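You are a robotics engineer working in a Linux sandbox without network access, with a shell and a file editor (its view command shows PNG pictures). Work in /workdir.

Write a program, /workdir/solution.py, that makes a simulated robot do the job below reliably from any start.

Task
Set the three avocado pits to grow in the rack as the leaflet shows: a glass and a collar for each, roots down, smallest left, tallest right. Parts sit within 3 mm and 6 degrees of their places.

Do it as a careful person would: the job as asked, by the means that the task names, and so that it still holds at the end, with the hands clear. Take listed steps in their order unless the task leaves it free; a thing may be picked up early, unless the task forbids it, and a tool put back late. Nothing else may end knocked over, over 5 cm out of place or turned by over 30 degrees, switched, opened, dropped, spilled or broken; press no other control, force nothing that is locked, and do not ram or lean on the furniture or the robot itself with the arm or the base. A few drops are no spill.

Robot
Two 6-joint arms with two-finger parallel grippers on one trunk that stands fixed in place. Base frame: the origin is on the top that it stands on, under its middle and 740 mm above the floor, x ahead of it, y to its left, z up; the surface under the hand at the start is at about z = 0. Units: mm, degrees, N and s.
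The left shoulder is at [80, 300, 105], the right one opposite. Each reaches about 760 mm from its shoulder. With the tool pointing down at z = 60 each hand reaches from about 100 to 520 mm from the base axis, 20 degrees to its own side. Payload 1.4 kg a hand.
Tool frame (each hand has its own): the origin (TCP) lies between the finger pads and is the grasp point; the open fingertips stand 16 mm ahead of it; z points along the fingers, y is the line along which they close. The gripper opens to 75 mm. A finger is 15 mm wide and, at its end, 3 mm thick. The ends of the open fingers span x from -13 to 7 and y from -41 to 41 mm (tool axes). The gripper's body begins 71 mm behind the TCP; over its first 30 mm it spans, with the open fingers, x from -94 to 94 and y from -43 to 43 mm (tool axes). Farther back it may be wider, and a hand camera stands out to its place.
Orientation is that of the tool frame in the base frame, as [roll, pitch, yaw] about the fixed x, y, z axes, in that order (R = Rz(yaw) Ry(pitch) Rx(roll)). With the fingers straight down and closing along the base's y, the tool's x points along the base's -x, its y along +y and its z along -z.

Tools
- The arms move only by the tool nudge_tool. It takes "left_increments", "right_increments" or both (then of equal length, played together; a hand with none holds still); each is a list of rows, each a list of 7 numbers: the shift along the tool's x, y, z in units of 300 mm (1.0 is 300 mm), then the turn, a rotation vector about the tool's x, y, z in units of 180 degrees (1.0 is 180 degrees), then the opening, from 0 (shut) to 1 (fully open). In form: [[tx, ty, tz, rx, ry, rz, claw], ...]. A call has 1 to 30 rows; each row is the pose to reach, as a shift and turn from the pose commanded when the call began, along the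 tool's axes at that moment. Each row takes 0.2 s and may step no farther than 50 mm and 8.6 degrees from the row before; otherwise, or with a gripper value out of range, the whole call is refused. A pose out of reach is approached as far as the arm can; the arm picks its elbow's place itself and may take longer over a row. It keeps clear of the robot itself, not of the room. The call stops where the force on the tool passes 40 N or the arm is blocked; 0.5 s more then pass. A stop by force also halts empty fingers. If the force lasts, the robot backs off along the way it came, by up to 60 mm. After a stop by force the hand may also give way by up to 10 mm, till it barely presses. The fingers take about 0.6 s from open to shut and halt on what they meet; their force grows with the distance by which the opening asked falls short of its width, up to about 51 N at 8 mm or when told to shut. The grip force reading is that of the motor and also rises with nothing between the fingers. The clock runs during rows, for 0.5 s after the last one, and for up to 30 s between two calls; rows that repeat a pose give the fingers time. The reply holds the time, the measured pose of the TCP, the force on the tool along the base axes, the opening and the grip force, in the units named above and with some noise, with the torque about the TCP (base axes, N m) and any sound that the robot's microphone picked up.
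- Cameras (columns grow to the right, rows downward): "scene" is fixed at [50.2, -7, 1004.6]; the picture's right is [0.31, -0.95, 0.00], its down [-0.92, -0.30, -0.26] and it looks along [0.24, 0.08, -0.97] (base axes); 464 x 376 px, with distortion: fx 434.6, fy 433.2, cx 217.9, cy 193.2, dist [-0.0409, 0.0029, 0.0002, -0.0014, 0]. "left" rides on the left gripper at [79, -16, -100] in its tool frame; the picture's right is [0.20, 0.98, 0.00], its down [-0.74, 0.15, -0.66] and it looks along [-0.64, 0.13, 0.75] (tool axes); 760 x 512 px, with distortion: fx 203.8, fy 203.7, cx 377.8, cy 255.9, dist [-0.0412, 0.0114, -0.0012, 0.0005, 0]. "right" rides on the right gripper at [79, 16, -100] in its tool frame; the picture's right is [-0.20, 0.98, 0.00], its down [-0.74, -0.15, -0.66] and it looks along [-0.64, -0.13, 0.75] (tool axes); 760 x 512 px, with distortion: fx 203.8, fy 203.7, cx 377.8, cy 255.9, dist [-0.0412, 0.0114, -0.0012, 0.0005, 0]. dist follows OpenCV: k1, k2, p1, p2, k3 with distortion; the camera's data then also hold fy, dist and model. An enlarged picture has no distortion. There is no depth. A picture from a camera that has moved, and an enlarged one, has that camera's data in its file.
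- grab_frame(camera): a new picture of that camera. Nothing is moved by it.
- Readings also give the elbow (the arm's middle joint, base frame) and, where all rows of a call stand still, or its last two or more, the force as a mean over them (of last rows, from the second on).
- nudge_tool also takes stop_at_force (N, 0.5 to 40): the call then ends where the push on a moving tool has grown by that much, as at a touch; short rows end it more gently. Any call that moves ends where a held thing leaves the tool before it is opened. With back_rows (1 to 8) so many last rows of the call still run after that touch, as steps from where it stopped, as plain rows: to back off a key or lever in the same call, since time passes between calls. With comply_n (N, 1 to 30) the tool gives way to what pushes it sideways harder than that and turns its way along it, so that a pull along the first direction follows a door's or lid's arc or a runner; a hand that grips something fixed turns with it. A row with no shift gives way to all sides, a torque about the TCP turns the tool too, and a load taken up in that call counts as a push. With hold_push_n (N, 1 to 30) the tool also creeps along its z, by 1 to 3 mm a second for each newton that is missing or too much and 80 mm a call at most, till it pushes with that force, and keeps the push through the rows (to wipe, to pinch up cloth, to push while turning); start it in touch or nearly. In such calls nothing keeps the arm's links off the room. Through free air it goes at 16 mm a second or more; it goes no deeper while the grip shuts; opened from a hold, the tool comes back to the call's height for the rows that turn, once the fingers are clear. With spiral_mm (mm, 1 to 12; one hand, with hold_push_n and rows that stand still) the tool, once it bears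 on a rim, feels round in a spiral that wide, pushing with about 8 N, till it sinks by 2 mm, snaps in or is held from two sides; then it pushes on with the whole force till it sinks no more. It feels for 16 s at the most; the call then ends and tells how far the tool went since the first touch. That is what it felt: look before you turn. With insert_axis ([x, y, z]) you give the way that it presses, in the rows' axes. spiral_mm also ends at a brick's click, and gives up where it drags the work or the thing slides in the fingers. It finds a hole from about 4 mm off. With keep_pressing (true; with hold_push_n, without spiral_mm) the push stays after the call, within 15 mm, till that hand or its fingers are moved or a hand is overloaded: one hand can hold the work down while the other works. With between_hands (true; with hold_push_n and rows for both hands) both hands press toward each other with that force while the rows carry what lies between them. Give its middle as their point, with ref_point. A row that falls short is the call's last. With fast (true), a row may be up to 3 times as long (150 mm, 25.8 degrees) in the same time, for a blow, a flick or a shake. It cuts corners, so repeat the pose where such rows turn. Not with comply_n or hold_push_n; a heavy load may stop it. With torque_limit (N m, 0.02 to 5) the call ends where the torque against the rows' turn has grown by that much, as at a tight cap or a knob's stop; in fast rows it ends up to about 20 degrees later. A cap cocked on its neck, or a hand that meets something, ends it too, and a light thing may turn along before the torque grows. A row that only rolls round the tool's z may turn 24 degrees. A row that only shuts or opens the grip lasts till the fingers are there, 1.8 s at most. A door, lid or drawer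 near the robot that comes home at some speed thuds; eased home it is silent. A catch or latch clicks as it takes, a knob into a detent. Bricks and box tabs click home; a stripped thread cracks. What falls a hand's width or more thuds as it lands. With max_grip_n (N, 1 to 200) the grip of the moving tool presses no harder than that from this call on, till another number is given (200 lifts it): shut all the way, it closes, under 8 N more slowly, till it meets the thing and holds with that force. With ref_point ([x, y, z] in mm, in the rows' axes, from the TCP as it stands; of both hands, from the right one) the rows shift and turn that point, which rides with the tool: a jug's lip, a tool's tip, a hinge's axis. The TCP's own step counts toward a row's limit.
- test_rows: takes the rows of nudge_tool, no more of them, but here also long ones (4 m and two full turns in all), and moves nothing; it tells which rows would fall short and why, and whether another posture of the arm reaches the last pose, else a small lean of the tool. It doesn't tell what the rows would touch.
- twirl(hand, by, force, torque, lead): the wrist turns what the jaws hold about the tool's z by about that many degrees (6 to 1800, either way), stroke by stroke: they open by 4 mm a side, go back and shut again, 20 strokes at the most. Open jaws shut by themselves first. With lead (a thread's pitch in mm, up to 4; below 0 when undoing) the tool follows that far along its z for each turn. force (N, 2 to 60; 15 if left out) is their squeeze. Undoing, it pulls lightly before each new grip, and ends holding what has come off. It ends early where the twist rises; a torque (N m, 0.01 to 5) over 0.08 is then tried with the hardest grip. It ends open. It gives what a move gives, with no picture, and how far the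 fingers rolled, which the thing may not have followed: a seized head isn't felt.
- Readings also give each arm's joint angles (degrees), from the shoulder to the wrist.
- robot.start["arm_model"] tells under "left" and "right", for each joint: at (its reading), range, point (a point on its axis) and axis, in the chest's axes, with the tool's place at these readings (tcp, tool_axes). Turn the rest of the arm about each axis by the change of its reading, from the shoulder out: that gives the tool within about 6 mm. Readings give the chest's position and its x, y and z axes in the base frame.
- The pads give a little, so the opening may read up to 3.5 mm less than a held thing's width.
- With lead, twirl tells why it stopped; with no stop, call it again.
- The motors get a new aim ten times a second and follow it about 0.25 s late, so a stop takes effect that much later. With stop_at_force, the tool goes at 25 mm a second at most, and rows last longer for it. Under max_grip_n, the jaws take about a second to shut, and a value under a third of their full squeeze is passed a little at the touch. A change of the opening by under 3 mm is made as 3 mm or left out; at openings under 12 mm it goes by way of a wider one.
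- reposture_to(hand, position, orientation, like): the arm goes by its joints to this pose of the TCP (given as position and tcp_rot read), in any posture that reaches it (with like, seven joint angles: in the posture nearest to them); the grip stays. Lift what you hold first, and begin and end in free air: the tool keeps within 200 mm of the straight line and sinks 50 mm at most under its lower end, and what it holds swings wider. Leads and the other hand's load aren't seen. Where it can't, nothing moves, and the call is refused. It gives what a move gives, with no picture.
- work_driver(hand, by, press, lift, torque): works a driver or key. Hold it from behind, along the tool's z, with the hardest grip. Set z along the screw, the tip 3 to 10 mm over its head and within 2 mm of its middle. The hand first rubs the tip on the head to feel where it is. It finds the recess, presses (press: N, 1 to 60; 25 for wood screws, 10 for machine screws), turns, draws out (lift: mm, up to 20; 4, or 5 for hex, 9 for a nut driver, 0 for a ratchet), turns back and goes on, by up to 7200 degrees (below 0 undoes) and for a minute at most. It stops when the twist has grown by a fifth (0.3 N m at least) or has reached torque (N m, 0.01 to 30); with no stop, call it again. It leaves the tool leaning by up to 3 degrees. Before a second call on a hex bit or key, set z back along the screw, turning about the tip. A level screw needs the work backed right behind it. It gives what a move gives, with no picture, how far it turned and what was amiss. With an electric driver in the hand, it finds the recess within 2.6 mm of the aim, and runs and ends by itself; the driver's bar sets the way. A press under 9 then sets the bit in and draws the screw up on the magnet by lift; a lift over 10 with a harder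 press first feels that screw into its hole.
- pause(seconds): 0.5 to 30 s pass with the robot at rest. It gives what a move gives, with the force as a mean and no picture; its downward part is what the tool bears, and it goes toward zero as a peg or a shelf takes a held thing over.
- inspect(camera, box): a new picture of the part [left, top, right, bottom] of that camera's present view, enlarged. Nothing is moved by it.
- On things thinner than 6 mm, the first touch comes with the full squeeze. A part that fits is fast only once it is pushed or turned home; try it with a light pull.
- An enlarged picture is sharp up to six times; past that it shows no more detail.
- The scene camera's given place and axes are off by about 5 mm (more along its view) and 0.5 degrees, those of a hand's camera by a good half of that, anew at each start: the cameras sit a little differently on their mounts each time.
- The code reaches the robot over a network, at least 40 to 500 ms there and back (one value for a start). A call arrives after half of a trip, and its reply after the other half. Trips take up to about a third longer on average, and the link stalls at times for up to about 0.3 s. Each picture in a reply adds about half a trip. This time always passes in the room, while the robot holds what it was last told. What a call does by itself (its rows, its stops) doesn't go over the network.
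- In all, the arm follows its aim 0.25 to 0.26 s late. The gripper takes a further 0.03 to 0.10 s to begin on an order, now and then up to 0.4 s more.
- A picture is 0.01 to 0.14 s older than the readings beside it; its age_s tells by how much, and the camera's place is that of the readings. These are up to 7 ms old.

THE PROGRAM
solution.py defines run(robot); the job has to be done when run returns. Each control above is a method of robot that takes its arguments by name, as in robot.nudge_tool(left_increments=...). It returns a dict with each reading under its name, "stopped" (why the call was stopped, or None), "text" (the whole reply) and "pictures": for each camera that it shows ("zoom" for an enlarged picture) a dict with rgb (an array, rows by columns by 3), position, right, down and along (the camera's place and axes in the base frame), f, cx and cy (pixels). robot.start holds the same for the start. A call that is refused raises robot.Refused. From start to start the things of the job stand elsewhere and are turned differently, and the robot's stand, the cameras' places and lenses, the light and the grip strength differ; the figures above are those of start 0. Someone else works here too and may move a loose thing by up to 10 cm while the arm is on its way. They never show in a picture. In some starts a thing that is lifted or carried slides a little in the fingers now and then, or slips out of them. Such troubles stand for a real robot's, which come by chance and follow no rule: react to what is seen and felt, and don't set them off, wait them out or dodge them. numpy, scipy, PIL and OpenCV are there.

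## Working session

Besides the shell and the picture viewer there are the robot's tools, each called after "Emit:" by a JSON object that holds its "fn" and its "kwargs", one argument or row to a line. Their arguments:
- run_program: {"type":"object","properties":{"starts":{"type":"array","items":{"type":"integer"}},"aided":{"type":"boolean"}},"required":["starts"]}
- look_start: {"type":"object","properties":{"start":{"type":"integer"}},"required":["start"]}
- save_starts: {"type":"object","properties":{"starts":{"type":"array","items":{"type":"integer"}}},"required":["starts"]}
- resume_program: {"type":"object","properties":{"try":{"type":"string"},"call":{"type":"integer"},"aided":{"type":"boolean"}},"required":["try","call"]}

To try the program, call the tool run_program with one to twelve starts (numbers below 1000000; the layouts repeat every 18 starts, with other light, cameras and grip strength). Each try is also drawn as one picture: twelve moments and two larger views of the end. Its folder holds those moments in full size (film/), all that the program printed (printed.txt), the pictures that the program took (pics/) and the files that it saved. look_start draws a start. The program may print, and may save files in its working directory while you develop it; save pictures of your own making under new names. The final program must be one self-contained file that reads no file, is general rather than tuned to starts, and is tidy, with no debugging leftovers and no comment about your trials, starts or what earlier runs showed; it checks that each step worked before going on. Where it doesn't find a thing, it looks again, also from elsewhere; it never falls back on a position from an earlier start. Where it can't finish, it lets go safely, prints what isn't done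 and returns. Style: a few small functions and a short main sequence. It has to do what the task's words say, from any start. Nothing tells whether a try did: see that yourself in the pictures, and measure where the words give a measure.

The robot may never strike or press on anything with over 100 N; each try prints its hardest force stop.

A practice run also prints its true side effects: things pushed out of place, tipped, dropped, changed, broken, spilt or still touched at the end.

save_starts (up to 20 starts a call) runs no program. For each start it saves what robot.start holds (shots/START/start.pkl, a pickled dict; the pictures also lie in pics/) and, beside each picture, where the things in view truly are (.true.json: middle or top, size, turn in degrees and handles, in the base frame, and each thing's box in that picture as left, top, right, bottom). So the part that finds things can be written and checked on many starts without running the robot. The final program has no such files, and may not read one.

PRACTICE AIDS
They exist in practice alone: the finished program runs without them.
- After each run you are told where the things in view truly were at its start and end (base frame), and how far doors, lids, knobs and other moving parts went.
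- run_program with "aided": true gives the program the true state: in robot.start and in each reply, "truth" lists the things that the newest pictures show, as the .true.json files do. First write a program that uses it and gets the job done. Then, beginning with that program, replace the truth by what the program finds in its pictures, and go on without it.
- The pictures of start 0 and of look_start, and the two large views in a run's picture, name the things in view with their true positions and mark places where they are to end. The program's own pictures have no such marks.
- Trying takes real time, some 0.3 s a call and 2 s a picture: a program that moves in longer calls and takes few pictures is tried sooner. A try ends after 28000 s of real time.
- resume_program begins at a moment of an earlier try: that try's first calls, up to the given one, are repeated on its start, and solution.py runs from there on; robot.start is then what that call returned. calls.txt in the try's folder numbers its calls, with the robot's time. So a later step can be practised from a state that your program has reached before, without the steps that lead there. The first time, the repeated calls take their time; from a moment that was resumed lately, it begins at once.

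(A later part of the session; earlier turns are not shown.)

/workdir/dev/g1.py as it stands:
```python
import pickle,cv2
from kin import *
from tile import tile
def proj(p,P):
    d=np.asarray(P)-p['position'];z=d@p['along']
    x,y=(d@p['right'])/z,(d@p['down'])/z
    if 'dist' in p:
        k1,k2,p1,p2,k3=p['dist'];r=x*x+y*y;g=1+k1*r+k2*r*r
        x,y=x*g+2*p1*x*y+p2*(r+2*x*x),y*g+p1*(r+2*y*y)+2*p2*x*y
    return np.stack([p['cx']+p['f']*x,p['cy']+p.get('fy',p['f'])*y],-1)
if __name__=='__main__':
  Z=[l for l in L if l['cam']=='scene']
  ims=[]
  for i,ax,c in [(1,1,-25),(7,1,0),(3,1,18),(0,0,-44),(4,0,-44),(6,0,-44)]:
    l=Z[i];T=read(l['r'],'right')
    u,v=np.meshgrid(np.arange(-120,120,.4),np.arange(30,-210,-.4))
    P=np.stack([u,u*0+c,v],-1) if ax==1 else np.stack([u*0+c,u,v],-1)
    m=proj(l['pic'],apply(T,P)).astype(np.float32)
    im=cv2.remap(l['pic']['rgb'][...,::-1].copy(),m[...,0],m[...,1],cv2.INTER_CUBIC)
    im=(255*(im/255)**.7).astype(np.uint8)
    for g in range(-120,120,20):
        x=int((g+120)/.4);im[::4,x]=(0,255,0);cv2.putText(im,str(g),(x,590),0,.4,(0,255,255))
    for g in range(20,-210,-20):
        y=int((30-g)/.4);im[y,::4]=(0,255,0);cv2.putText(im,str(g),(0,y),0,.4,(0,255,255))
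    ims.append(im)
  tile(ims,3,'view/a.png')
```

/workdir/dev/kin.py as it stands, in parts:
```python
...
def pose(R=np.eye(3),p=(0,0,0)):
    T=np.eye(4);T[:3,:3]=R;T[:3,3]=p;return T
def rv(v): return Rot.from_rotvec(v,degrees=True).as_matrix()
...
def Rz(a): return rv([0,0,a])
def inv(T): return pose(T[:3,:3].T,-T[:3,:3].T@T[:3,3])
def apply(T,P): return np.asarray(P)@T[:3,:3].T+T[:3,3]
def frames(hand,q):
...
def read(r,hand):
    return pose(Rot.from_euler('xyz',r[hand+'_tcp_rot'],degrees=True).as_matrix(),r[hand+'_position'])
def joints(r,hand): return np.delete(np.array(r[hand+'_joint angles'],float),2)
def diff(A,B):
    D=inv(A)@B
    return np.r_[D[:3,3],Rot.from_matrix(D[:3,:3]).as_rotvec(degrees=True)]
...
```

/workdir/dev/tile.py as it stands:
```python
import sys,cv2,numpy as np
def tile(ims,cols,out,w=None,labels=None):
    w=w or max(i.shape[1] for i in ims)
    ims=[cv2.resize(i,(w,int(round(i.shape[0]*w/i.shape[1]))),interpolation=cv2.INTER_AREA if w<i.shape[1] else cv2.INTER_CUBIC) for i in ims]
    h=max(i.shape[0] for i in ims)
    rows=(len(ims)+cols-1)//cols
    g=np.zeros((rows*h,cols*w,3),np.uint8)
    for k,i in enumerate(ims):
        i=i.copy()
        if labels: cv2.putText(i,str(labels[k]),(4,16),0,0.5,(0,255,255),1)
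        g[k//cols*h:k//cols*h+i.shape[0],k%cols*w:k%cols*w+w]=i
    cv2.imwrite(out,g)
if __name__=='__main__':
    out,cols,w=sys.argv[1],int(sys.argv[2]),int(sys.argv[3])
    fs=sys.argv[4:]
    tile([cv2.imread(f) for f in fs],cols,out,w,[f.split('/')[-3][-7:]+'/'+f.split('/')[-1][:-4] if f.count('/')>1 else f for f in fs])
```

Emit:
{"fn": "run_program", "kwargs": {
  "starts": [0,17],
  "aided": true
}}

```text
start 0: the program ran to its end; ended at 286 s after 218 calls; force stops 0; side effects: none; picture: runs/006_start0/film.png
truly, at the start (base frame, mm): sprouting rack middle [273.0, -29.0, 41.0], turned 13.0 degrees; tall glass middle [347.0, 177.0, 45.0], turned 158.0 degrees; pit collar middle [263.0, 96.0, 12.0], turned -77.0 degrees; tall glass middle [548.0, 304.0, 45.0], turned -79.0 degrees; pit collar middle [267.0, 223.0, 12.0], turned -121.0 degrees; tall glass middle [422.0, 251.0, 45.0], turned 50.0 degrees; pit collar middle [277.0, 319.0, 12.0], turned -72.0 degrees; split avocado pit middle [238.0, -180.0, 17.0], turned 18.0 degrees; budding avocado pit middle [154.0, -191.0, 17.0], turned 49.0 degrees; leafy avocado pit middle [403.0, -209.0, 17.0], turned 35.0 degrees; red cup middle [342.0, 424.0, 23.0], turned -90.0 degrees; cup lid middle [432.0, 420.0, 11.0], turned -90.0 degrees; cup lid middle [252.0, 416.0, 11.0], turned -90.0 degrees; purple cup middle [432.0, 513.0, 23.0], turned -90.0 degrees; white cup middle [342.0, 513.0, 23.0], turned -90.0 degrees; cup lid middle [252.0, 509.0, 11.0], turned -90.0 degrees
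truly, at the end (base frame, mm): sprouting rack middle [273.0, -29.0, 41.0], turned 13.0 degrees; tall glass middle [347.0, 177.0, 45.0], turned 158.0 degrees; pit collar middle [263.0, 96.0, 12.0], turned -77.0 degrees; tall glass middle [548.0, 304.0, 45.0], turned -79.0 degrees; pit collar middle [267.0, 223.0, 12.0], turned -121.0 degrees; tall glass middle [422.0, 251.0, 45.0], turned 50.0 degrees; pit collar middle [277.0, 319.0, 12.0], turned -72.0 degrees; split avocado pit middle [238.0, -180.0, 17.0], turned 18.0 degrees; budding avocado pit middle [154.0, -191.0, 17.0], turned 49.0 degrees; leafy avocado pit middle [403.0, -209.0, 17.0], turned 35.0 degrees; red cup middle [342.0, 424.0, 23.0], turned -90.0 degrees; cup lid middle [252.0, 416.0, 11.0], turned -90.0 degrees; cup lid middle [432.0, 420.0, 11.0], turned -90.0 degrees; white cup middle [342.0, 513.0, 23.0], turned -90.0 degrees; cup lid middle [252.0, 509.0, 11.0], turned -90.0 degrees; pit nursery leaflet middle [562.0, 27.0, 133.0], turned -90.0 degrees

start 17: the program ran to its end; ended at 216 s after 214 calls; force stops 0; side effects: none; picture: runs/006_start17/film.png
truly, at the start (base frame, mm): sprouting rack middle [287.0, -28.0, 41.0], turned -86.0 degrees; tall glass middle [398.0, 63.0, 45.0], turned -11.0 degrees; pit collar middle [140.0, 36.0, 12.0], turned -158.0 degrees; tall glass middle [327.0, 206.0, 45.0], turned 164.0 degrees; pit collar middle [163.0, 178.0, 12.0], turned -65.0 degrees; tall glass middle [418.0, 251.0, 45.0], turned -157.0 degrees; pit collar middle [298.0, 286.0, 12.0], turned -102.0 degrees; split avocado pit middle [249.0, -216.0, 17.0], turned -8.0 degrees; budding avocado pit middle [158.0, -217.0, 17.0], turned -8.0 degrees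; leafy avocado pit middle [357.0, -270.0, 17.0], turned 41.0 degrees; cup lid middle [382.0, 370.0, 11.0], turned -90.0 degrees; red cup middle [292.0, 374.0, 23.0], turned -90.0 degrees; purple cup middle [382.0, 463.0, 23.0], turned -90.0 degrees; white cup middle [292.0, 463.0, 23.0], turned -90.0 degrees; cup lid middle [202.0, 366.0, 11.0], turned -90.0 degrees; yellow cup middle [382.0, 552.0, 23.0], turned -90.0 degrees
truly, at the end (base frame, mm): sprouting rack middle [287.0, -28.0, 41.0], turned -86.0 degrees; tall glass middle [398.0, 63.0, 45.0], turned -11.0 degrees; pit collar middle [140.0, 36.0, 12.0], turned -158.0 degrees; tall glass middle [327.0, 206.0, 45.0], turned 164.0 degrees; pit collar middle [163.0, 178.0, 12.0], turned -65.0 degrees; tall glass middle [418.0, 251.0, 45.0], turned -157.0 degrees; pit collar middle [298.0, 286.0, 12.0], turned -102.0 degrees; split avocado pit middle [249.0, -216.0, 17.0], turned -8.0 degrees; budding avocado pit middle [158.0, -217.0, 17.0], turned -8.0 degrees; leafy avocado pit middle [357.0, -270.0, 17.0], turned 41.0 degrees; red cup middle [292.0, 374.0, 23.0], turned -90.0 degrees; cup lid middle [382.0, 370.0, 11.0], turned -90.0 degrees; white cup middle [292.0, 463.0, 23.0], turned -90.0 degrees; cup lid middle [202.0, 366.0, 11.0], turned -90.0 degrees; cup lid middle [202.0, 459.0, 11.0], turned -90.0 degrees; pit nursery leaflet middle [575.0, -21.0, 133.0], turned -85.0 degrees
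```

```bash
cd /workdir; ls -l --time-style=full-iso runs/006_start*/{solution.py,log.pkl}; df -h . | tail -1; awk '{print}' runs/006_start17/log.txt | sed -n '5,22p' | cut -c1-100; cat > dev/g2.py <<'E'
import pickle,cv2
from kin import *
from tile import tile
from g1 import proj
L=pickle.load(open('runs/006_start17/log.pkl','rb'))
TR=pose(Rz(-86),(287,-28,0))
def box(x0,x1,y,z0,z1):
    V=np.array([(a,b,c) for a in(x0,x1) for b in(-y,y) for c in(z0,z1)],float)
    return [np.linspace(V[i],V[j],20) for i in range(8) for j in range(i) if bin(i^j).count('1')==1]
a=np.linspace(0,2*np.pi,40)
M=box(-130,130,45,0,12)+box(-130,130,32,74,82)+[np.c_[x+21*np.cos(a),21*np.sin(a),a*0+82] for x in(-80,0,80)]
Z=[l for l in L if 'dist' not in l['pic'] and not l['tag']]
ims=[]
for i in [0,2,4,5,6,7,27,28,29]:
    p=Z[i]['pic'];im=p['rgb'][...,::-1].copy()
    for P in M: cv2.polylines(im,[proj(p,apply(TR,P)).round().astype(np.int32)],False,(0,255,0))
    ims.append(im)
tile(ims,3,'view/a.png',640)
E
python3 dev/g2.py
```

```text
-rw-r--r-- 1 agent agent 133688034 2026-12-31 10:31:47.927810341 +0000 runs/006_start0/log.pkl
-rw-r--r-- 1 agent agent      2242 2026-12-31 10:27:10.367711276 +0000 runs/006_start0/solution.py
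-rw-r--r-- 1 agent agent 133682687 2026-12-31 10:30:59.367808020 +0000 runs/006_start17/log.pkl
-rw-r--r-- 1 agent agent      2242 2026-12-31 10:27:10.852989709 +0000 runs/006_start17/solution.py
/dev/vda        252G  1.9G   80G   3% /
left t 14.6 err [-0.22  2.05 -1.55] dq [-0.11 -0.4   1.06 -0.77  0.25  0.13] q [ 18.11  24.7   66.04
left t 17.2 err [-2.54  0.45  1.23] dq [ 0.24 -0.36  0.3   0.19  0.2   0.14] q [42.46 25.46 61.1  83
left t 18.4 err [-3.13  0.91  0.23] dq [ 0.34 -0.36  0.4   0.29  0.2   0.34] q [45.46 25.46 61.1  83
left t 19.4 err [-0.84  0.95  0.63] dq [ 0.04 -0.26  0.2   0.09  0.2  -0.06] q [42.46 25.46 61.1  83
left t 20.5 err [-0.54  1.81  0.73] dq [-0.16 -0.46  0.5  -0.11 -0.1  -0.16] q [39.46 25.46 61.1  83
left t 21.4 err [0.26 2.05 0.83] dq [-0.36 -0.36  0.3  -0.01 -0.1  -0.06] q [42.46 25.46 61.1  83.31
left t 22.5 err [-0.56  1.26  1.3 ] dq [-0.16 -0.56  0.5  -0.21 -0.1   0.04] q [42.46 28.46 61.1  83
left t 23.5 err [0.16 0.05 2.03] dq [ 0.04  0.14 -0.7   0.59  0.1   0.14] q [42.46 25.46 61.1  83.31
left t 24.6 err [0.71 0.67 0.87] dq [-0.16  0.44 -0.9   0.69  0.1   0.14] q [42.46 22.46 61.1  83.31
left t 25.7 err [-1.04  1.35 -0.17] dq [-0.06 -0.46  0.8  -0.31  0.   -0.16] q [42.46 25.46 61.1  83
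left t 26.8 err [0.13 0.65 0.93] dq [-0.06 -0.06 -0.1   0.19  0.   -0.16] q [42.46 25.46 64.1  83.31
left t 27.7 err [0.46 0.85 1.03] dq [-0.16  0.04 -0.3   0.39 -0.1  -0.16] q [42.46 25.46 61.1  83.31
left t 28.8 err [-0.51  0.6   0.18] dq [-0.06 -0.06  0.1   0.09  0.   -0.06] q [42.46 25.46 58.1  83
left t 29.8 err [-0.74  0.75 -0.87] dq [-0.06 -0.16  0.5  -0.21 -0.1  -0.16] q [42.46 25.46 61.1  83
left t 30.9 err [ 1.37 -1.47  1.02] dq [-0.06  0.04 -0.3  -0.21 -0.1  -0.16] q [42.46 25.46 61.1  86
left t 31.9 err [-0.04  1.25 -0.27] dq [-0.16 -0.06  0.1   0.09 -0.1  -0.16] q [42.46 25.46 61.1  83
left t 33.0 err [-0.43  1.45  0.19] dq [-0.16 -0.06  0.1   0.29 -0.1  -0.06] q [42.46 25.46 61.1  80
left t 34.0 err [ 0.36 -0.65  0.53] dq [ 0.04  0.04 -0.2  -0.01  0.   -0.06] q [42.46 25.46 61.1  83
```

View /workdir/view/a.png

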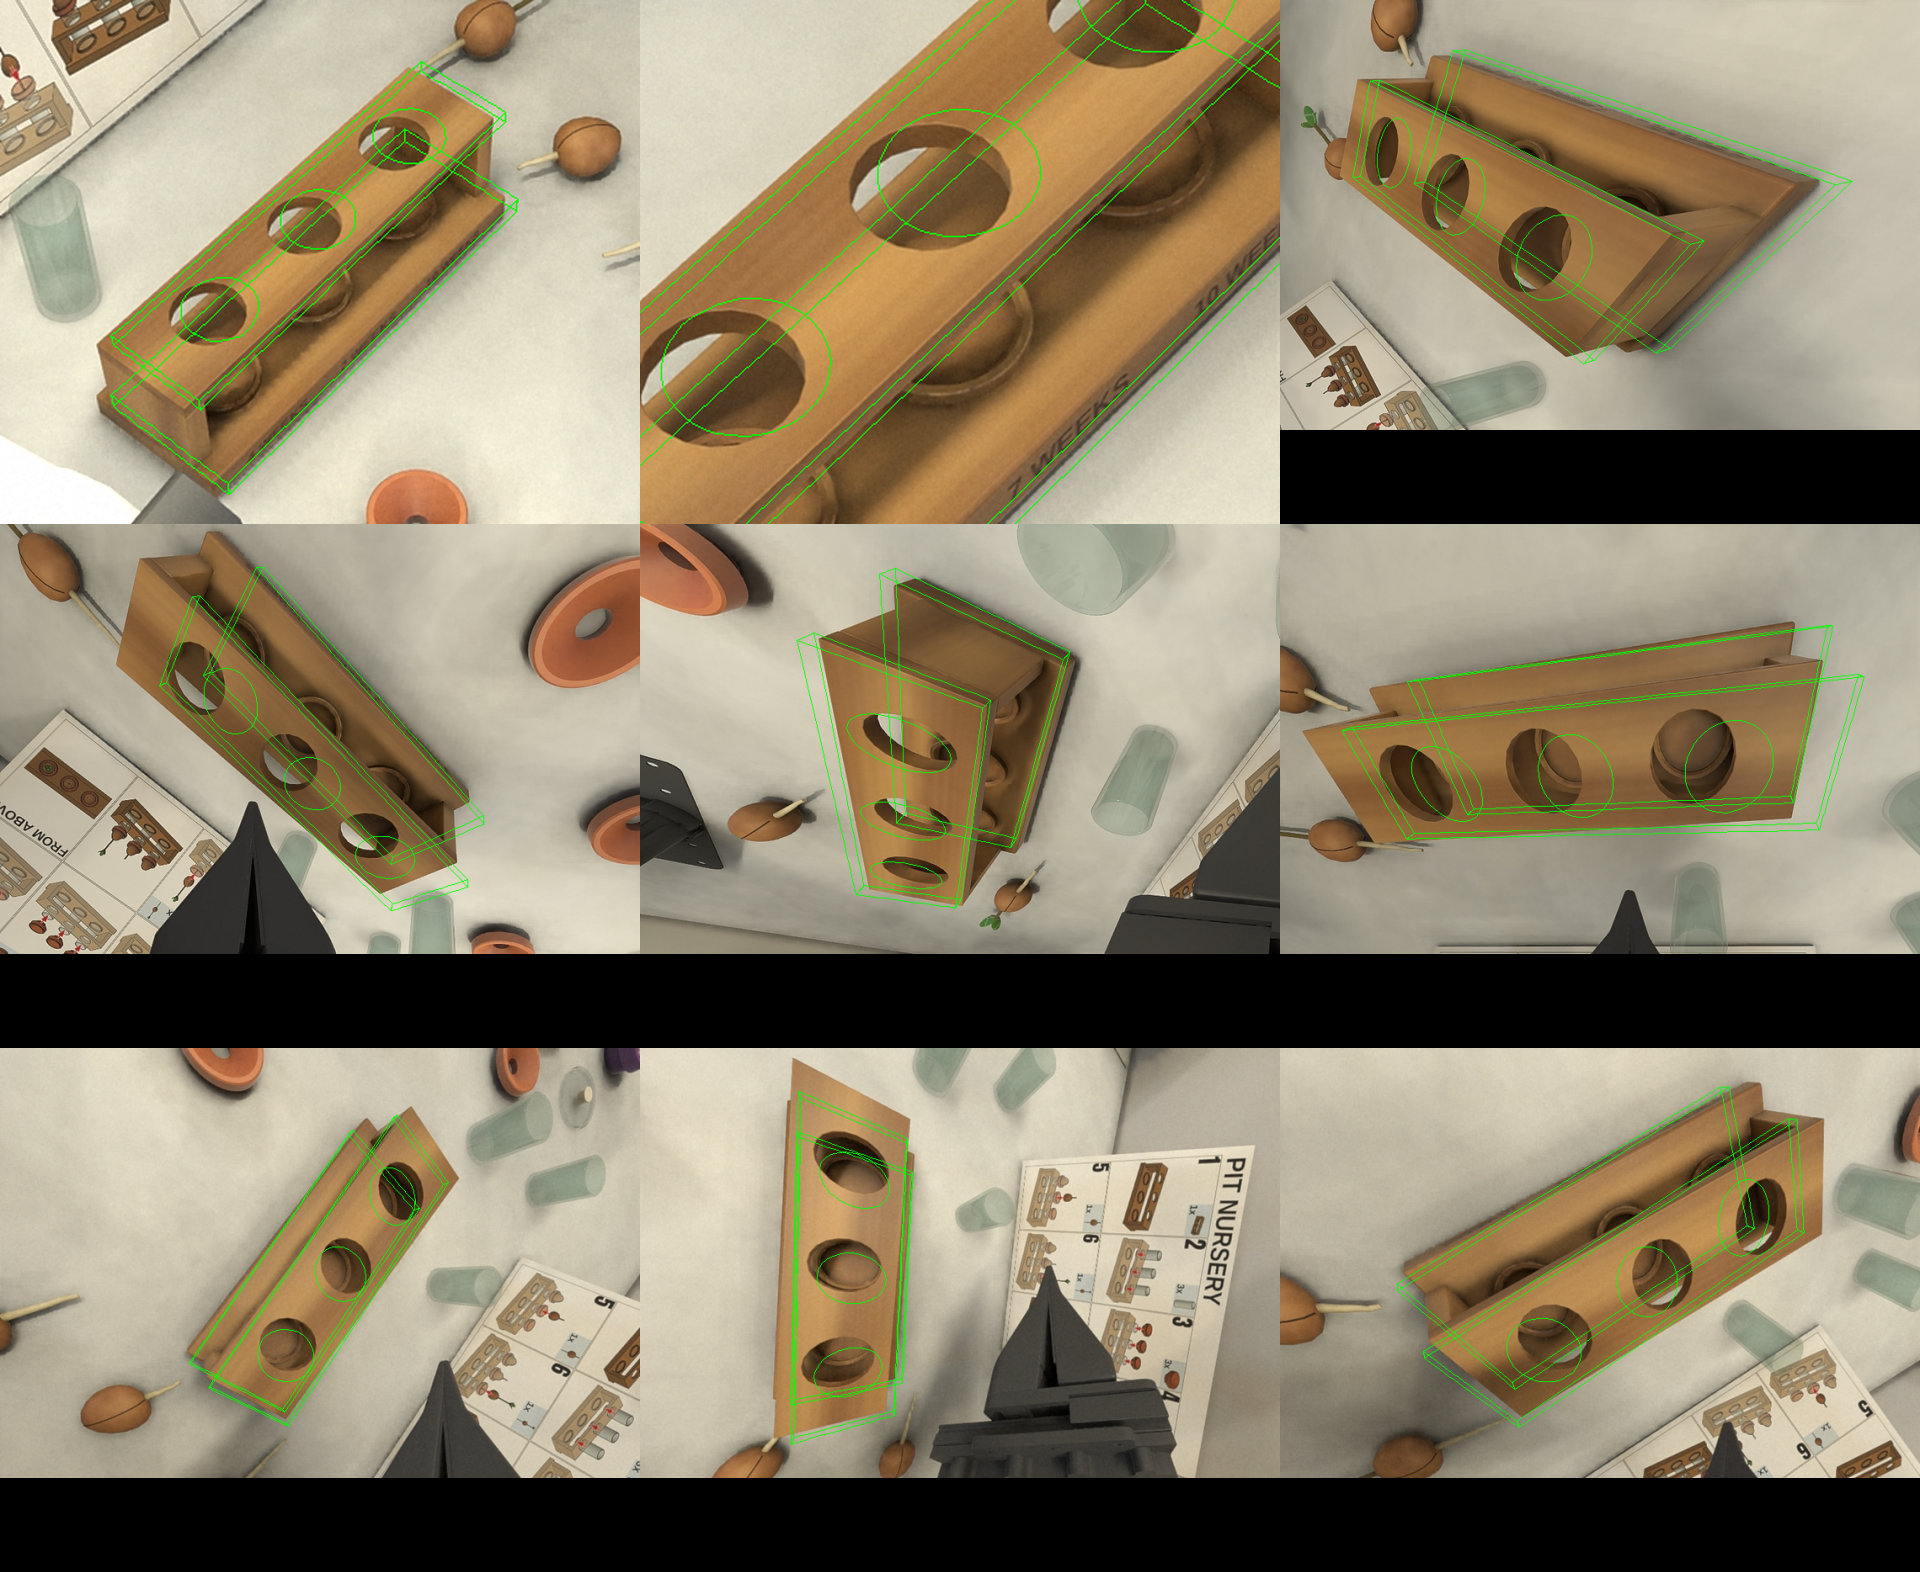

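```bash
cd /workdir
cat > dev/vis0.py <<'E'
import cv2
from kin import *
class View:
    def __init__(s,p):
        s.rgb=p['rgb'];s.f=np.array([p['f'],p.get('fy',p['f'])]);s.c=np.array([p['cx'],p['cy']]);s.dist=p.get('dist')
        s.T=pose(Rot.from_matrix(np.array([p['right'],p['down'],p['along']]).T).as_matrix(),p['position'])
        s.im=s.rgb.astype(np.float32)
        b=cv2.GaussianBlur(s.im,(0,0),.8)
        s.warm=(b[...,0]-b[...,2])/(b[...,0]+b[...,2]+20)
    def project(s,P,T=None):
        C=apply(inv(s.T if T is None else T),P)
        x,y=np.moveaxis(C[...,:2]/np.maximum(C[...,2:],1),-1,0)
        if s.dist is not None:
            k1,k2,p1,p2,k3=s.dist;r=x*x+y*y;g=1+k1*r+k2*r*r
            x,y=x*g+2*p1*x*y+p2*(r+2*x*x),y*g+p1*(r+2*y*y)+2*p2*x*y
        return np.stack([x,y],-1)*s.f+s.c
    def sample(s,im,uv):
        uv=uv.astype(np.float32);return cv2.remap(im,uv[...,0],uv[...,1],cv2.INTER_LINEAR,borderMode=cv2.BORDER_REPLICATE)
def tw(x): return pose(rv(x[3:6]),x[:3])
def rack_edges(g):
    L,wt,H,tt,wb,hb,pitch,r,Lb=g
    P=[];D=[];N=[];K=[]
    def line(a,b,n,n1,n2,k):
        t=np.linspace(.04,.96,n)[:,None];a=np.array(a,float);b=np.array(b,float)
        P.append(a+(b-a)*t);D.append((b-a)/np.linalg.norm(b-a)+0*t);N.append(np.tile([[n1,n2]],(n,1,1)));K.extend([k]*n)
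    for s in(-1,1):
        line((-L,s*wt,H),(L,s*wt,H),40,(0,0,1),(0,s,0),0)
        line((s*L,-wt,H),(s*L,wt,H),14,(0,0,1),(s,0,0),1)
        line((-Lb,s*wb,hb),(Lb,s*wb,hb),40,(0,0,1),(0,s,0),2)
        line((-Lb,s*wb,0),(Lb,s*wb,0),40,(0,0,-1),(0,s,0),3)
        line((s*Lb,-wb,0),(s*Lb,wb,0),14,(0,0,-1),(s,0,0),4)
        line((-L+16,s*wt,H-tt),(L-16,s*wt,H-tt),20,(0,0,-1),(0,s,0),5)
        for t in(-1,1): line((s*L,t*wt,hb),(s*L,t*wt,H),12,(s,0,0),(0,t,0),6)
    a=np.arange(36)*np.pi/18;u=np.c_[np.cos(a),np.sin(a),0*a];up=u*0+(0,0,1)
    for x in(-pitch,0,pitch):
        P.append(u*r+(x,0,H));D.append(np.cross(up,u));N.append(np.stack([up,-u],1));K.extend([7]*36)
        P.append(u*r+(x,0,H-tt));D.append(np.cross(up,u));N.append(np.stack([-up,-u],1));K.extend([8]*36)
    return np.vstack(P),np.vstack(D),np.vstack(N).astype(float),np.array(K)
def inside(g,X):
    L,wt,H,tt,wb,hb,pitch,r,Lb=g
    x,y,z=abs(X[...,0]),abs(X[...,1]),X[...,2]
    hole=np.hypot(np.minimum(x,abs(x-pitch)),y)<r
    return (x<L)&(z>0)&(((y<wb)&(z<hb))|((y<wt)&(z<H)&((x>L-14)|((z>H-tt)&~hole))))
G0=np.array([130,32,82,8,45,12,80,21,130.])
def fit_rack(v,TR,g=G0,T=None,stages=(25,8,2,1)):
    T=v.T.copy() if T is None else T
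    for rng in stages:
        P,D,N,K=rack_edges(g);eye=apply(inv(TR),T[:3,3]);ray=eye-P;dist=np.linalg.norm(ray,axis=1);ray/=dist[:,None]
        face=(N*ray[:,None]).sum(2);sil=(face[:,0]>0)!=(face[:,1]>0)
        ok=(face.max(1)>.05)&~inside(g,P[:,None]+ray[:,None]*np.arange(1,250,2.)[:,None]).any(1)
        out=sil&~inside(g,P[:,None]-ray[:,None]*np.arange(1,250,2.)[:,None]).any(1)
        ok&=out if rng>4 else (out|(K==7))
        idx=np.nonzero(ok)[0]
        W=apply(TR,P[ok]);uv=v.project(W,T);t=v.project(apply(TR,P[ok]+.5*D[ok]),T)-uv;t/=np.linalg.norm(t,axis=1)[:,None]+1e-9
        n=t[:,::-1]*(1,-1);n*=np.sign(((v.project(apply(TR,P[ok]+.3*N[ok].sum(1)),T)-uv)*n).sum(1))[:,None]
        R=max(rng*v.f[0]/np.median(apply(inv(T),W)[:,2]),4);st=max(.5,R/40);S=np.arange(-R,R+st,st)
        grid=uv[:,None]+n[:,None]*S[:,None]
        if rng>4:
            pr=sum(v.sample(v.warm,grid+t[:,None]*k) for k in(-2,0,2))/3;pr=np.clip((pr-.15)/.15,0,1);E=np.maximum(-np.diff(pr,axis=1),0)
        else:
            pr=sum(v.sample(v.im,grid+t[:,None]*k) for k in(-2,-1,0,1,2))/5;E=(np.diff(pr,axis=1)**2).sum(2)/st**2;E=E**1.5;E/=E.sum(1,keepdims=True)+3000
        E*=((uv>3)&(uv<np.array(v.rgb.shape[1::-1])-4)).all(1)[:,None]
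        S=S[:-1]+st/2
        J=np.stack([((v.project(W,T@tw(d*.01))-uv)*n).sum(1)/.01 for d in np.eye(6)],1);x=np.zeros(6)
        for sg in np.geomspace(R*.6,max(R/10,1.5),25):
            w=E*np.exp(-.5*((S-(J@x)[:,None])/sg)**2);m=w.sum(1)+1e-9;mu=(w*S).sum(1)/m;w=m/(m+.2)
            x=np.linalg.solve((J.T*w)@J+np.diag([.01]*3+[.1]*3)*(sg*sg if rng>4 else .01),(J.T*w)@mu)
        T=T@tw(x)
    return T,dict(idx=idx,uv=uv+n*mu[:,None],n=n,w=w,res=mu-J@x,K=K[idx])
E
cat > dev/g3.py <<'E'
import pickle,time
from vis0 import *
from scipy.optimize import least_squares
np.set_printoptions(precision=2,suppress=True,linewidth=170)
items=[]
for s,TR in[(17,pose(Rz(-86),(287,-28,0))),(0,pose(Rz(13),(273,-29,0)))]:
    for l in pickle.load(open(f'runs/006_start{s}/log.pkl','rb')): items.append((s,TR,l))
g=G0.copy()
for rnd in range(3):
    A=np.zeros((9,9));b=np.zeros(9);out=[];RK=[]
    for s,TR,l in items:
        v=View(l['pic']);T,o=fit_rack(v,TR,g)
        good=(o['w']>.5)&(abs(o['res'])<2)
        out.append(dict(s=s,cam=l['cam'],zoom='dist' not in l['pic'],tag=l['tag'],T=T,T0=v.T,r=l['r'],cmd=l['cmd'],good=good.mean(),rms=np.sqrt(np.mean(o['res'][good]**2)),f=v.f[0]))
        if 'dist' in l['pic'] or l['tag'] or l['cam']=='scene' or good.mean()<.6: continue
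        f=lambda x:((v.project(apply(TR,rack_edges(g+x[6:])[0][o['idx']]),T@tw(x))-o['uv'])*o['n']).sum(1)[good]
        r=f(np.zeros(15));J=np.stack([(f(d*.01)-r)/.01 for d in np.eye(15)],1)
        Q=np.linalg.qr(J[:,:6])[0];Jg=J[:,6:]-Q@(Q.T@J[:,6:]);A+=Jg.T@Jg;b-=Jg.T@r;RK.append(np.c_[o['K'][good],r])
    RK=np.vstack(RK);print([(k,int((RK[:,0]==k).sum()),round(float(RK[RK[:,0]==k,1].mean()),2),round(float(RK[RK[:,0]==k,1].std()),2)) for k in range(9) if (RK[:,0]==k).any()])
    g=g+np.linalg.solve(A+np.diag([1,1,1,1,1,1,1e9,1,1]),b);print(g,np.percentile([o['good'] for o in out],[0,5,10,50]),np.median([o['rms'] for o in out]))
pickle.dump(out,open('dev/poses.pkl','wb'))
E
time python3 dev/g3.py
```

```text
[(0, 3394, -0.19, 0.43), (1, 1727, -1.15, 0.5), (2, 1237, -0.4, 0.74), (3, 2204, 0.14, 0.53), (4, 396, -0.21, 0.61), (5, 50, -0.06, 1.44), (6, 1296, -0.55, 0.61), (7, 7963, -0.13, 0.85), (8, 1119, -1.04, 0.76)]
[132.37  32.47  82.93   9.25  45.85  12.24  80.    21.04 131.96] [0.36 0.72 0.74 0.89] 0.7979164315480404
[(0, 3408, -0.04, 0.31), (1, 1947, -0.38, 0.41), (2, 1057, -0.39, 0.64), (3, 2228, -0.04, 0.5), (4, 140, 0.08, 0.68), (5, 125, -0.51, 0.74), (6, 1432, -0.25, 0.55), (7, 9349, -0.04, 0.48), (8, 1690, -0.44, 0.41)]
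[133.06  32.61  83.17   9.72  46.1   13.07  80.    21.09 132.35] [0.41 0.86 0.9  0.97] 0.45686653379769776
[(0, 3437, 0.09, 0.33), (1, 1944, -0.05, 0.41), (2, 1192, -0.53, 0.69), (3, 2232, -0.16, 0.53), (5, 126, 0.09, 0.63), (6, 1473, -0.09, 0.57), (7, 9346, -0.02, 0.39), (8, 1674, -0.12, 0.34)]
[133.17  32.63  83.08   9.79  46.17  14.71  80.    21.1  131.94] [0.41 0.87 0.91 0.97] 0.4166551769100786
real	0m28.385s
user	0m27.597s
sys	0m0.936s
```

```bash
cd /workdir; sed -i 's/G0=np.array(.*/G0=np.array([130,32,82,10,45,12,78,20.6,130.])/' dev/vis0.py; sed -i 's/range(3):/range(1):/' dev/g3.py; python3 dev/g3.py; cat > dev/g4.py <<'E'
import pickle
from vis0 import *
from scipy.optimize import least_squares
np.set_printoptions(precision=2,suppress=True,linewidth=170)
O=pickle.load(open('dev/poses.pkl','rb'))
for s in(17,0):
  for o in O:
    if o['s']==s and o['cam']=='scene': print('scene',diff(o['T0'],o['T']),round(o['good'],2))
  for h in SIDE:
    Z=[o for o in O if o['s']==s and o['cam']==h and o['zoom']]
    M=inv(read(Z[0]['r'],h))@Z[0]['T0']
    print(s,h)
    for o in Z[:22] if s==17 and h=='left' else Z[3:16]:
        print(o['tag'].ljust(5),diff(o['T0']@inv(M),o['T']@inv(M)),round(o['good'],2),joints(o['r'],h),'drift',diff(read(o['r'],h),o['T0']@inv(M))[:3])
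E
python3 dev/g4.py
```

```text
[(0, 3376, 0.25, 0.36), (1, 1959, 0.02, 0.46), (2, 1107, -0.46, 0.7), (3, 2202, -0.02, 0.56), (4, 386, 0.14, 0.6), (5, 109, 0.16, 0.32), (6, 1450, -0.06, 0.61), (7, 9343, 0.01, 0.43), (8, 1651, 0.27, 0.41)]
[129.87  31.85  81.29   9.63  44.95  12.79  78.    20.58 129.7 ] [0.24 0.86 0.91 0.97] 0.4180653923036223
scene [-16.   -37.71  -3.24  -1.91   1.35  -1.05] 1.0
scene [  0.95 -11.27   3.93  -0.44   0.36  -0.1 ] 0.94
scene [ 16.05 -14.65   6.15  -0.64  -0.53   0.  ] 0.44
scene [ 5.21 -6.24  5.59 -0.14  0.11 -0.03] 0.55
scene [ 0.41 -4.03  6.91 -0.01  0.37  0.04] 0.54
17 left
      [-16.15  10.08   2.19  -1.32   2.24  -4.13] 1.0 [  6.9 -27.3 118.4  39.4  32.3  38. ] drift [ 0.  0. -0.]
      [-16.09  14.78   7.07  -4.39   1.52   1.2 ] 0.91 [57.   5.7 86.8 62.  97.  84.6] drift [-0.1   0.22  0.47]
      [ -1.15   8.58 -10.16   0.63   1.36   1.4 ] 0.91 [ 18.   24.3  67.1  81.7  92.9 -43.2] drift [-0.69 -0.55  0.69]
      [-5.22 13.5   1.55 -1.73  3.05  0.58] 1.0 [42.7 25.1 61.4 83.5 85.3 29.6] drift [-0.02  0.05  0.8 ]
b03   [-5.28 13.44  1.13 -1.67  2.96  0.54] 1.0 [42.5 25.2 61.3 83.4 85.3 29.4] drift [0.12 0.01 0.65]
b0-3  [-5.06 13.15  1.5  -1.6   2.97  0.54] 1.0 [42.1 25.1 61.4 83.3 85.  29.4] drift [-0.24  0.34  0.53]
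b13   [-6.02 14.78  1.55 -1.67  2.91  0.38] 1.0 [42.5 25.6 60.4 83.9 85.2 29.6] drift [ 0.26 -0.18  0.47]
b1-3  [-5.44 14.07  1.17 -1.63  2.97  0.45] 1.0 [42.4 25.  61.9 83.  85.1 29.3] drift [-0.41 -0.11  0.67]
b23   [-5.15 13.59  1.62 -1.62  2.99  0.5 ] 1.0 [42.3 25.5 60.8 83.7 85.  29.3] drift [ 0.17 -0.    0.46]
b2-3  [-5.86 14.21  1.42 -1.65  2.93  0.39] 1.0 [42.4 25.3 61.6 83.1 85.  29.3] drift [ 0.17 -0.1   0.86]
b33   [-5.12 13.59  1.6  -1.69  2.99  0.56] 1.0 [42.3 25.4 61.2 83.4 85.  29.3] drift [ 0.11 -0.21  0.73]
b3-3  [-5.68 14.34  1.32 -1.63  2.91  0.43] 1.0 [42.5 25.5 60.9 83.3 85.1 29.4] drift [ 0.03 -0.02  0.48]
b43   [-5.3  13.81  1.47 -1.66  2.91  0.55] 1.0 [42.4 25.9 60.2 83.9 85.3 29.4] drift [-0.04 -0.01  0.7 ]
b4-3  [-5.12 13.39  1.47 -1.65  2.99  0.54] 1.0 [42.4 25.7 60.7 83.6 84.9 29.5] drift [-0.17  0.29  0.74]
b53   [-5.25 13.37  1.61 -1.66  3.11  0.46] 1.0 [42.4 25.3 61.6 83.  85.  29.6] drift [-0.29  0.23  0.56]
b5-3  [-5.24 13.45  1.46 -1.58  2.89  0.6 ] 1.0 [42.3 25.9 60.4 83.7 85.  29. ] drift [ 0.28 -0.22  0.27]
      [-10.16   2.43  -4.94   0.62   1.35  -1.31] 1.0 [ 7.   9.1 95.8 82.8 41.3 -5.6] drift [0.11 0.31 0.92]
      [ 0.94  0.45 -2.09  2.25  0.79 -0.09] 0.99 [ 21.   -4.6  89.2  73.4  62.4 -70.2] drift [-0.51 -0.69  0.47]
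      [-14.39   0.26  -2.23   0.3    1.19  -2.79] 0.98 [ 2.9 21.  85.8 74.3 18.6  9.3] drift [-0.08  0.58  0.31]
      [-8.76 14.34  3.74 -3.07  1.83  0.52] 1.0 [44.2 28.7 49.9 78.5 81.2 55.5] drift [0.36 1.1  1.29]
      [ 3.17  5.54 -0.95  3.74  0.32 -1.98] 0.94 [ 15.8 -13.6 112.2  58.9  50.9 -68.4] drift [-0.57 -0.86  0.48]
      [-14.31   8.12   3.31  -2.66   0.94  -1.4 ] 1.0 [ 17.3 -18.3 109.6  50.1  54.   77. ] drift [-0.3   0.81  0.53]
17 right
      [-6.41 -5.75  5.81  1.76  2.07 -1.66] 0.91 [33.6 -7.2 93.2 62.3 75.9 42.7] drift [-0.73  1.16 -0.06]
b03   [-2.21 -5.99  4.77  1.17  1.02 -2.6 ] 0.95 [33.6 -7.3 93.4 62.3 75.9 42.4] drift [-0.45  1.51 -0.39]
b0-3  [-6.51 -5.76  5.76  1.77  2.17 -1.68] 0.91 [34.  -6.8 92.8 62.3 76.  42.7] drift [-0.6   1.55 -0.07]
b13   [-4.85 -5.72  5.58  1.67  1.73 -1.94] 0.94 [34.1 -6.8 92.8 62.5 76.2 42.7] drift [-0.92  1.3  -0.14]
b1-3  [-1.91 -5.97  4.64  1.22  0.99 -2.6 ] 0.94 [34.1 -7.2 93.4 61.9 76.1 42.7] drift [-0.79  1.44 -0.32]
b23   [-3.16 -6.62  4.97  1.27  0.93 -2.43] 0.93 [34.5 -7.2 93.3 62.2 76.6 43.2] drift [-0.54  1.27 -0.35]
b2-3  [-2.22 -5.99  4.91  1.22  0.98 -2.57] 0.93 [34.3 -7.3 93.6 61.9 76.4 43. ] drift [-0.75  1.22 -0.13]
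b33   [-2.01 -5.8   4.57  1.19  1.05 -2.63] 0.94 [34.  -7.5 93.6 62.3 76.3 42.9] drift [-0.55  1.38 -0.04]
b3-3  [-2.48 -5.91  4.98  1.26  1.06 -2.49] 0.94 [33.6 -7.3 93.4 62.1 75.9 42.5] drift [-0.63  1.16 -0.25]
b43   [-3.13 -7.    4.74  1.27  0.92 -2.41] 0.94 [33.8 -7.5 93.5 62.4 76.5 42.4] drift [-0.73  1.37 -0.35]
b4-3  [-2.89 -5.75  5.06  1.36  1.32 -2.33] 0.91 [33.5 -7.4 93.6 62.3 75.8 42.4] drift [-0.91  1.51 -0.15]
b53   [-2.6  -6.41  4.95  1.26  0.98 -2.45] 0.94 [33.6 -7.6 93.8 62.1 76.  42.8] drift [-0.88  1.28 -0.35]
b5-3  [-3.65 -6.59  5.04  1.35  1.12 -2.28] 0.93 [33.7 -7.6 93.7 62.1 76.2 42.3] drift [-0.71  1.43 -0.37]
scene [-13.03  25.53  10.99   1.62   0.52  -0.22] 1.0
scene [ 9.1   8.3   2.54  0.57 -0.92  0.2 ] 1.0
scene [ 11.78  11.23 -12.93   0.83  -1.18   0.2 ] 0.24
scene [ 4.65 42.31 12.36  2.69 -0.59 -0.09] 0.47
scene [ 6.57 20.66 11.89  1.39 -0.7   0.06] 0.47
0 left
      [ 3.31 -1.29 -5.53 -1.21 -0.71 -1.53] 0.93 [10.3 -5.5 98.3 79.4 63.5 99.3] drift [1.25 0.24 0.12]
b03   [ 3.22 -1.34 -5.62 -1.15 -0.73 -1.57] 0.93 [10.5 -5.5 98.3 79.5 63.5 99.5] drift [1.24 0.23 0.06]
b0-3  [ 2.34 -2.   -6.04 -1.05 -0.76 -1.78] 0.93 [10.4 -5.5 98.2 79.5 63.5 99.6] drift [ 1.39 -0.09  0.05]
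b13   [ 2.56 -1.93 -5.99 -1.11 -0.77 -1.73] 0.93 [10.4 -5.2 98.1 79.6 63.6 99.6] drift [1.3  0.25 0.23]
b1-3  [ 2.45 -1.73 -6.24 -1.04 -0.72 -1.7 ] 0.93 [10.4 -5.5 98.3 79.6 63.4 99.6] drift [1.39 0.36 0.28]
b23   [ 2.74 -1.84 -6.05 -1.14 -0.74 -1.68] 0.93 [10.3 -5.6 98.3 79.6 63.6 99.6] drift [1.11 0.25 0.3 ]
b2-3  [ 2.69 -1.79 -6.01 -1.08 -0.71 -1.68] 0.93 [10.4 -5.5 98.2 79.5 63.5 99.7] drift [1.16 0.23 0.25]
b33   [ 2.77 -1.62 -6.2  -1.08 -0.72 -1.7 ] 0.92 [10.4 -5.3 97.9 79.9 63.6 99.8] drift [ 1.21 -0.01  0.28]
b3-3  [ 3.11 -1.9  -6.05 -1.15 -0.77 -1.66] 0.93 [10.4 -5.4 98.1 79.6 63.4 99.5] drift [1.29 0.4  0.34]
b43   [ 1.91 -2.2  -6.09 -1.06 -0.72 -1.78] 0.93 [10.5 -5.3 98.  79.7 63.8 99.4] drift [1.42 0.49 0.21]
b4-3  [ 3.95 -1.64 -5.9  -1.2  -0.84 -1.58] 0.93 [10.3 -5.4 98.1 79.7 63.  99.5] drift [1.15 0.5  0.44]
b53   [ 2.74 -1.64 -5.96 -1.09 -0.71 -1.7 ] 0.92 [10.4 -5.3 98.1 79.7 63.3 99.8] drift [1.35 0.1  0.18]
b5-3  [ 3.08 -1.5  -6.09 -1.13 -0.72 -1.65] 0.93 [10.4 -5.6 98.4 79.5 63.4 99.4] drift [ 1.37 -0.    0.42]
0 right
      [ 5.32 -3.43  3.19 -0.6   0.51 -2.08] 0.96 [ 34.9 -13.2  91.9  70.9  87.2 -53.3] drift [ 0.03 -0.42 -0.25]
b03   [ 4.74 -2.88  3.25 -0.66  0.41 -2.26] 0.96 [ 34.7 -13.   91.8  70.8  86.9 -53.7] drift [ 0.27 -0.19 -0.45]
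b0-3  [ 5.53 -3.49  3.36 -0.62  0.42 -2.08] 0.96 [ 34.4 -13.   91.6  70.9  86.8 -53.9] drift [ 0.18 -0.33 -0.38]
b13   [ 5.97 -3.5   3.2  -0.61  0.43 -2.02] 0.97 [ 34.7 -12.9  91.8  70.8  87.1 -53.8] drift [-0.12 -0.01 -0.4 ]
b1-3  [ 4.82 -2.51  3.18 -0.63  0.39 -2.23] 0.95 [ 34.7 -13.4  92.   70.6  87.  -53.8] drift [-0.   -0.37 -0.58]
b23   [ 4.33 -2.67  2.9  -0.58  0.54 -2.24] 0.95 [ 34.7 -12.8  91.5  71.   87.  -53.8] drift [ 0.17 -0.28 -0.28]
b2-3  [ 4.   -2.59  3.14 -0.64  0.51 -2.32] 0.92 [ 34.6 -13.   91.5  71.   87.  -53.8] drift [ 0.3  -0.27 -0.49]
b33   [ 4.75 -2.87  3.16 -0.65  0.41 -2.2 ] 0.95 [ 34.6 -12.8  91.4  71.1  87.1 -53.8] drift [-0.09 -0.35 -0.45]
b3-3  [ 4.02 -2.86  3.12 -0.63  0.54 -2.26] 0.95 [ 34.6 -12.9  91.5  70.8  87.1 -53.7] drift [ 0.27 -0.28 -0.4 ]
b43   [ 4.82 -3.1   3.06 -0.58  0.54 -2.17] 0.94 [ 34.8 -13.   91.6  70.9  87.3 -53.7] drift [ 0.28 -0.3  -0.4 ]
b4-3  [ 3.84 -2.6   3.29 -0.68  0.4  -2.31] 0.95 [ 34.6 -12.9  91.5  71.   86.6 -53.7] drift [ 0.6  -0.37 -0.39]
b53   [ 4.71 -2.82  3.1  -0.64  0.47 -2.22] 0.93 [ 34.7 -12.8  91.4  71.   86.8 -53.4] drift [ 0.17 -0.45 -0.51]
b5-3  [ 4.3  -2.81  3.15 -0.62  0.46 -2.27] 0.93 [ 34.7 -12.9  91.6  70.9  87.1 -53.9] drift [ 0.38 -0.13 -0.56]
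```

```bash
cd /workdir; cat > dev/g4.py <<'E'
import pickle
from vis0 import *
from scipy.optimize import least_squares
np.set_printoptions(precision=2,suppress=True,linewidth=190)
O=pickle.load(open('dev/poses.pkl','rb'))
def torque(h,q):
    F=frames(h,q);s=SIDE[h]
    ms=[(1,1.2,apply(F[1],(0,0,132))),(2,1.0,apply(F[2],(-55,0,120))),(3,.45,apply(F[3],(-50,0,60))),(4,.4,apply(F[4],(0,0,0))),(5,.65,apply(F[5],(0,0,80)))]
    ax=[-s*F[0][:3,2],F[1][:3,1],F[2][:3,1],F[3][:3,1],-s*F[4][:3,0],-s*F[5][:3,2]]
    return np.array([sum(np.cross(p-F[j][:3,3],(0,0,-9.81e-3*m))@ax[j] for k,m,p in ms if k>=j) for j in range(6)])
for s in(17,0):
  for h in SIDE:
    Z=[o for o in O if o['s']==s and o['cam']==h and o['zoom'] and not o['tag']]
    Q=[joints(o['r'],h) for o in Z]
    D=np.array([np.r_[read(o['r'],h)[:3,3]-fk(h,q)[:3,3],diff(fk(h,q),read(o['r'],h))[3:]] for o,q in zip(Z,Q)]);print(s,h,'read-fk',D.mean(0),D.std(0))
    M=inv(fk(h,Q[0]))@Z[0]['T0']
    f=lambda x:np.array([diff(pose(p=x[6:])@fk(h,q)@M@tw(x),o['T0']) for o,q in zip(Z,Q)])
    x=least_squares(lambda x:f(x).ravel(),np.zeros(9)).x;M=M@tw(x);print('  mount',M[:3,3],'bias',x[6:],f(x).std(0))
    Q=[ik(h,o['T0']@inv(M)) for o in Z];TQ=[torque(h,q) for q in Q];qm=np.mean(Q,0)
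    def f(x): return np.array([diff(pose(p=(280,0,0))@tw(x[12:18])@pose(p=(-280,0,0))@fk(h,q+x[:6]+x[18:24]*t+x[24:30]*(q-qm)/57)@M@tw(x[6:12])@pose(p=(0,0,200)),o['T']@pose(p=(0,0,200))) for o,q,t in zip(Z,Q,TQ)])
    for name,on in[('off',[1,1,0,0,0]),('+base',[1,1,1,0,0]),('+sag',[1,1,0,1,0]),('+gain',[1,1,0,0,1]),('all',[1,1,1,1,1])]:
        sg=np.r_[[3]*6,[3]*3,[.4]*3,[2]*3,[.5]*3,[1]*6,[1]*6]*np.maximum(np.repeat(on,6),1e-4);sg[[12,13,17]]=np.maximum(sg[[12,13,17]],.3)
        x=least_squares(lambda x:np.r_[(f(x)/([.5]*3+[.2]*3)).ravel(),x/sg],np.zeros(30),loss='soft_l1').x
        print('  ',name.ljust(6),1.48*np.median(abs(f(x)),0),'|',*[x[6*i:6*i+6] for i in range(5) if on[i]][:3 if name!='all' else 0])
E
python3 dev/g4.py
```

```text
17 left read-fk [-0.07  0.01  0.07 -0.    0.01  0.01] [0.22 0.22 0.22 0.05 0.05 0.05]
  mount [ 79.35 -16.43 -99.69] bias [-0.67 -0.04 -0.3 ] [0.16 0.22 0.22 0.05 0.07 0.05]
   off    [1.79 1.4  2.   0.59 0.39 0.59] | [-1.9   0.78 -0.58  3.4  -0.46 -0.58] [ 0.1   4.37  5.57 -0.15  0.08  0.07]
   +base  [1.19 1.45 1.64 0.59 0.4  0.53] | [-1.49  0.66 -0.1   3.29 -0.77 -0.43] [ 0.49  5.42  3.8  -0.17 -0.   -0.03] [ 6.33 -0.51 -1.19  0.33 -0.54 -1.86]
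   +sag   [1.13 1.1  2.14 0.56 0.56 0.66] | [-1.67  1.54 -4.02  3.42 -0.46 -0.66] [ 0.27  2.94  6.73 -0.14  0.14  0.11] [-0.   -0.05  0.48  0.5   0.17  0.  ]
   +gain  [1.27 1.72 2.   0.5  0.32 0.58] | [-1.73  1.51 -1.68  3.98 -0.54 -0.85] [-0.13  3.13  6.6  -0.14  0.22  0.21] [-0.17 -0.89 -0.11 -1.28 -0.21  0.35]
   all    [0.87 1.41 2.07 0.51 0.36 0.59] |
17 right read-fk [-0.02 -0.02  0.03  0.02 -0.01 -0.01] [0.16 0.16 0.18 0.05 0.05 0.04]
  mount [  78.69   16.32 -100.09] bias [-0.61  1.09  0.39] [0.17 0.16 0.19 0.05 0.06 0.04]
   off    [1.28 0.87 1.02 0.35 0.28 0.19] | [-0.26  0.28  0.02  0.87  0.18 -3.1 ] [ 0.11  0.4   3.43 -0.02 -0.07 -0.11]
   +base  [0.49 0.73 0.83 0.26 0.27 0.19] | [-0.42 -0.04  0.11  1.04 -0.1  -2.8 ] [-0.06  1.52  2.19  0.02 -0.01 -0.05] [ 2.48  1.07 -3.43 -0.47 -0.27  0.32]
   +sag   [1.05 0.78 1.06 0.31 0.31 0.2 ] | [-0.23  0.12 -0.8   0.77  0.2  -3.13] [ 0.42 -0.04  4.25  0.04 -0.08 -0.15] [-0.    0.03  0.11  0.38 -0.01  0.  ]
   +gain  [0.86 0.9  0.94 0.27 0.3  0.22] | [-0.11  0.49 -0.25  0.97  0.22 -3.12] [ 0.23  0.35  3.52 -0.02 -0.04 -0.09] [-0.3  -0.01 -0.17 -0.39 -0.02  0.09]
   all    [0.49 0.6  0.65 0.21 0.34 0.19] |
0 left read-fk [-0.   -0.05  0.1   0.01 -0.01  0.  ] [0.2  0.17 0.28 0.05 0.04 0.05]
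  mount [  78.65  -16.27 -100.1 ] bias [ 0.02 -1.01 -0.27] [0.19 0.25 0.22 0.06 0.06 0.06]
   off    [0.97 1.52 1.77 0.41 0.31 0.26] | [-0.79  0.78 -0.91  2.14  0.02  0.17] [-1.3  -0.01 -6.63 -0.03  0.08  0.15]
   +base  [1.24 0.6  1.74 0.39 0.25 0.19] | [-0.98  0.32 -0.34  1.89 -0.32  0.41] [-1.14 -0.23 -6.76 -0.11  0.09  0.14] [ 1.76 -0.94 -0.88  0.59 -0.14 -0.22]
   +sag   [1.09 1.23 1.62 0.51 0.23 0.38] | [-0.59  1.01 -3.76  2.39  0.01  0.26] [-1.09 -1.89 -4.59 -0.04  0.07  0.12] [ 0.   -0.03  0.39  0.34  0.89  0.  ]
   +gain  [0.87 1.49 1.7  0.56 0.25 0.39] | [-0.58  1.07 -1.73  2.76  0.12  0.18] [-1.24 -1.67 -4.89 -0.04  0.06  0.12] [-0.26 -0.3   0.14 -0.77 -0.46 -0.07]
   all    [1.26 0.44 1.54 0.37 0.24 0.16] |
0 right read-fk [ 0.02  0.05  0.09 -0.01 -0.01 -0.01] [0.24 0.17 0.26 0.05 0.05 0.03]
  mount [ 78.62  16.35 -99.83] bias [-1.56 -0.99  0.83] [0.16 0.23 0.27 0.05 0.05 0.04]
   off    [1.99 1.19 2.04 0.98 0.38 0.25] | [ 0.15  1.24 -1.9   1.95  0.35 -2.77] [-2.32 -3.4   1.74  0.2  -0.12 -0.06]
   +base  [0.47 1.16 1.   0.86 0.35 0.3 ] | [-0.55  0.44  0.23  0.63 -0.22 -1.78] [-2.85 -0.23 -1.57  0.13 -0.09 -0.01] [ 2.57  0.23 -0.39 -1.18 -0.89  1.07]
   +sag   [1.42 1.19 1.53 0.83 0.3  0.27] | [ 0.16  0.66 -7.41  2.32  0.32 -2.61] [-2.2  -5.21  3.81  0.22 -0.18 -0.1 ] [-0.    0.09  0.92  0.21  1.65  0.  ]
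   +gain  [1.6  1.36 1.98 0.86 0.28 0.29] | [ 0.11  1.07 -2.51  2.63  0.4  -2.66] [-2.19 -5.44  4.19  0.24 -0.17 -0.1 ] [ 0.1   0.6   0.43 -0.99 -0.67  0.04]
   all    [0.4  1.13 1.04 0.99 0.24 0.32] |
```

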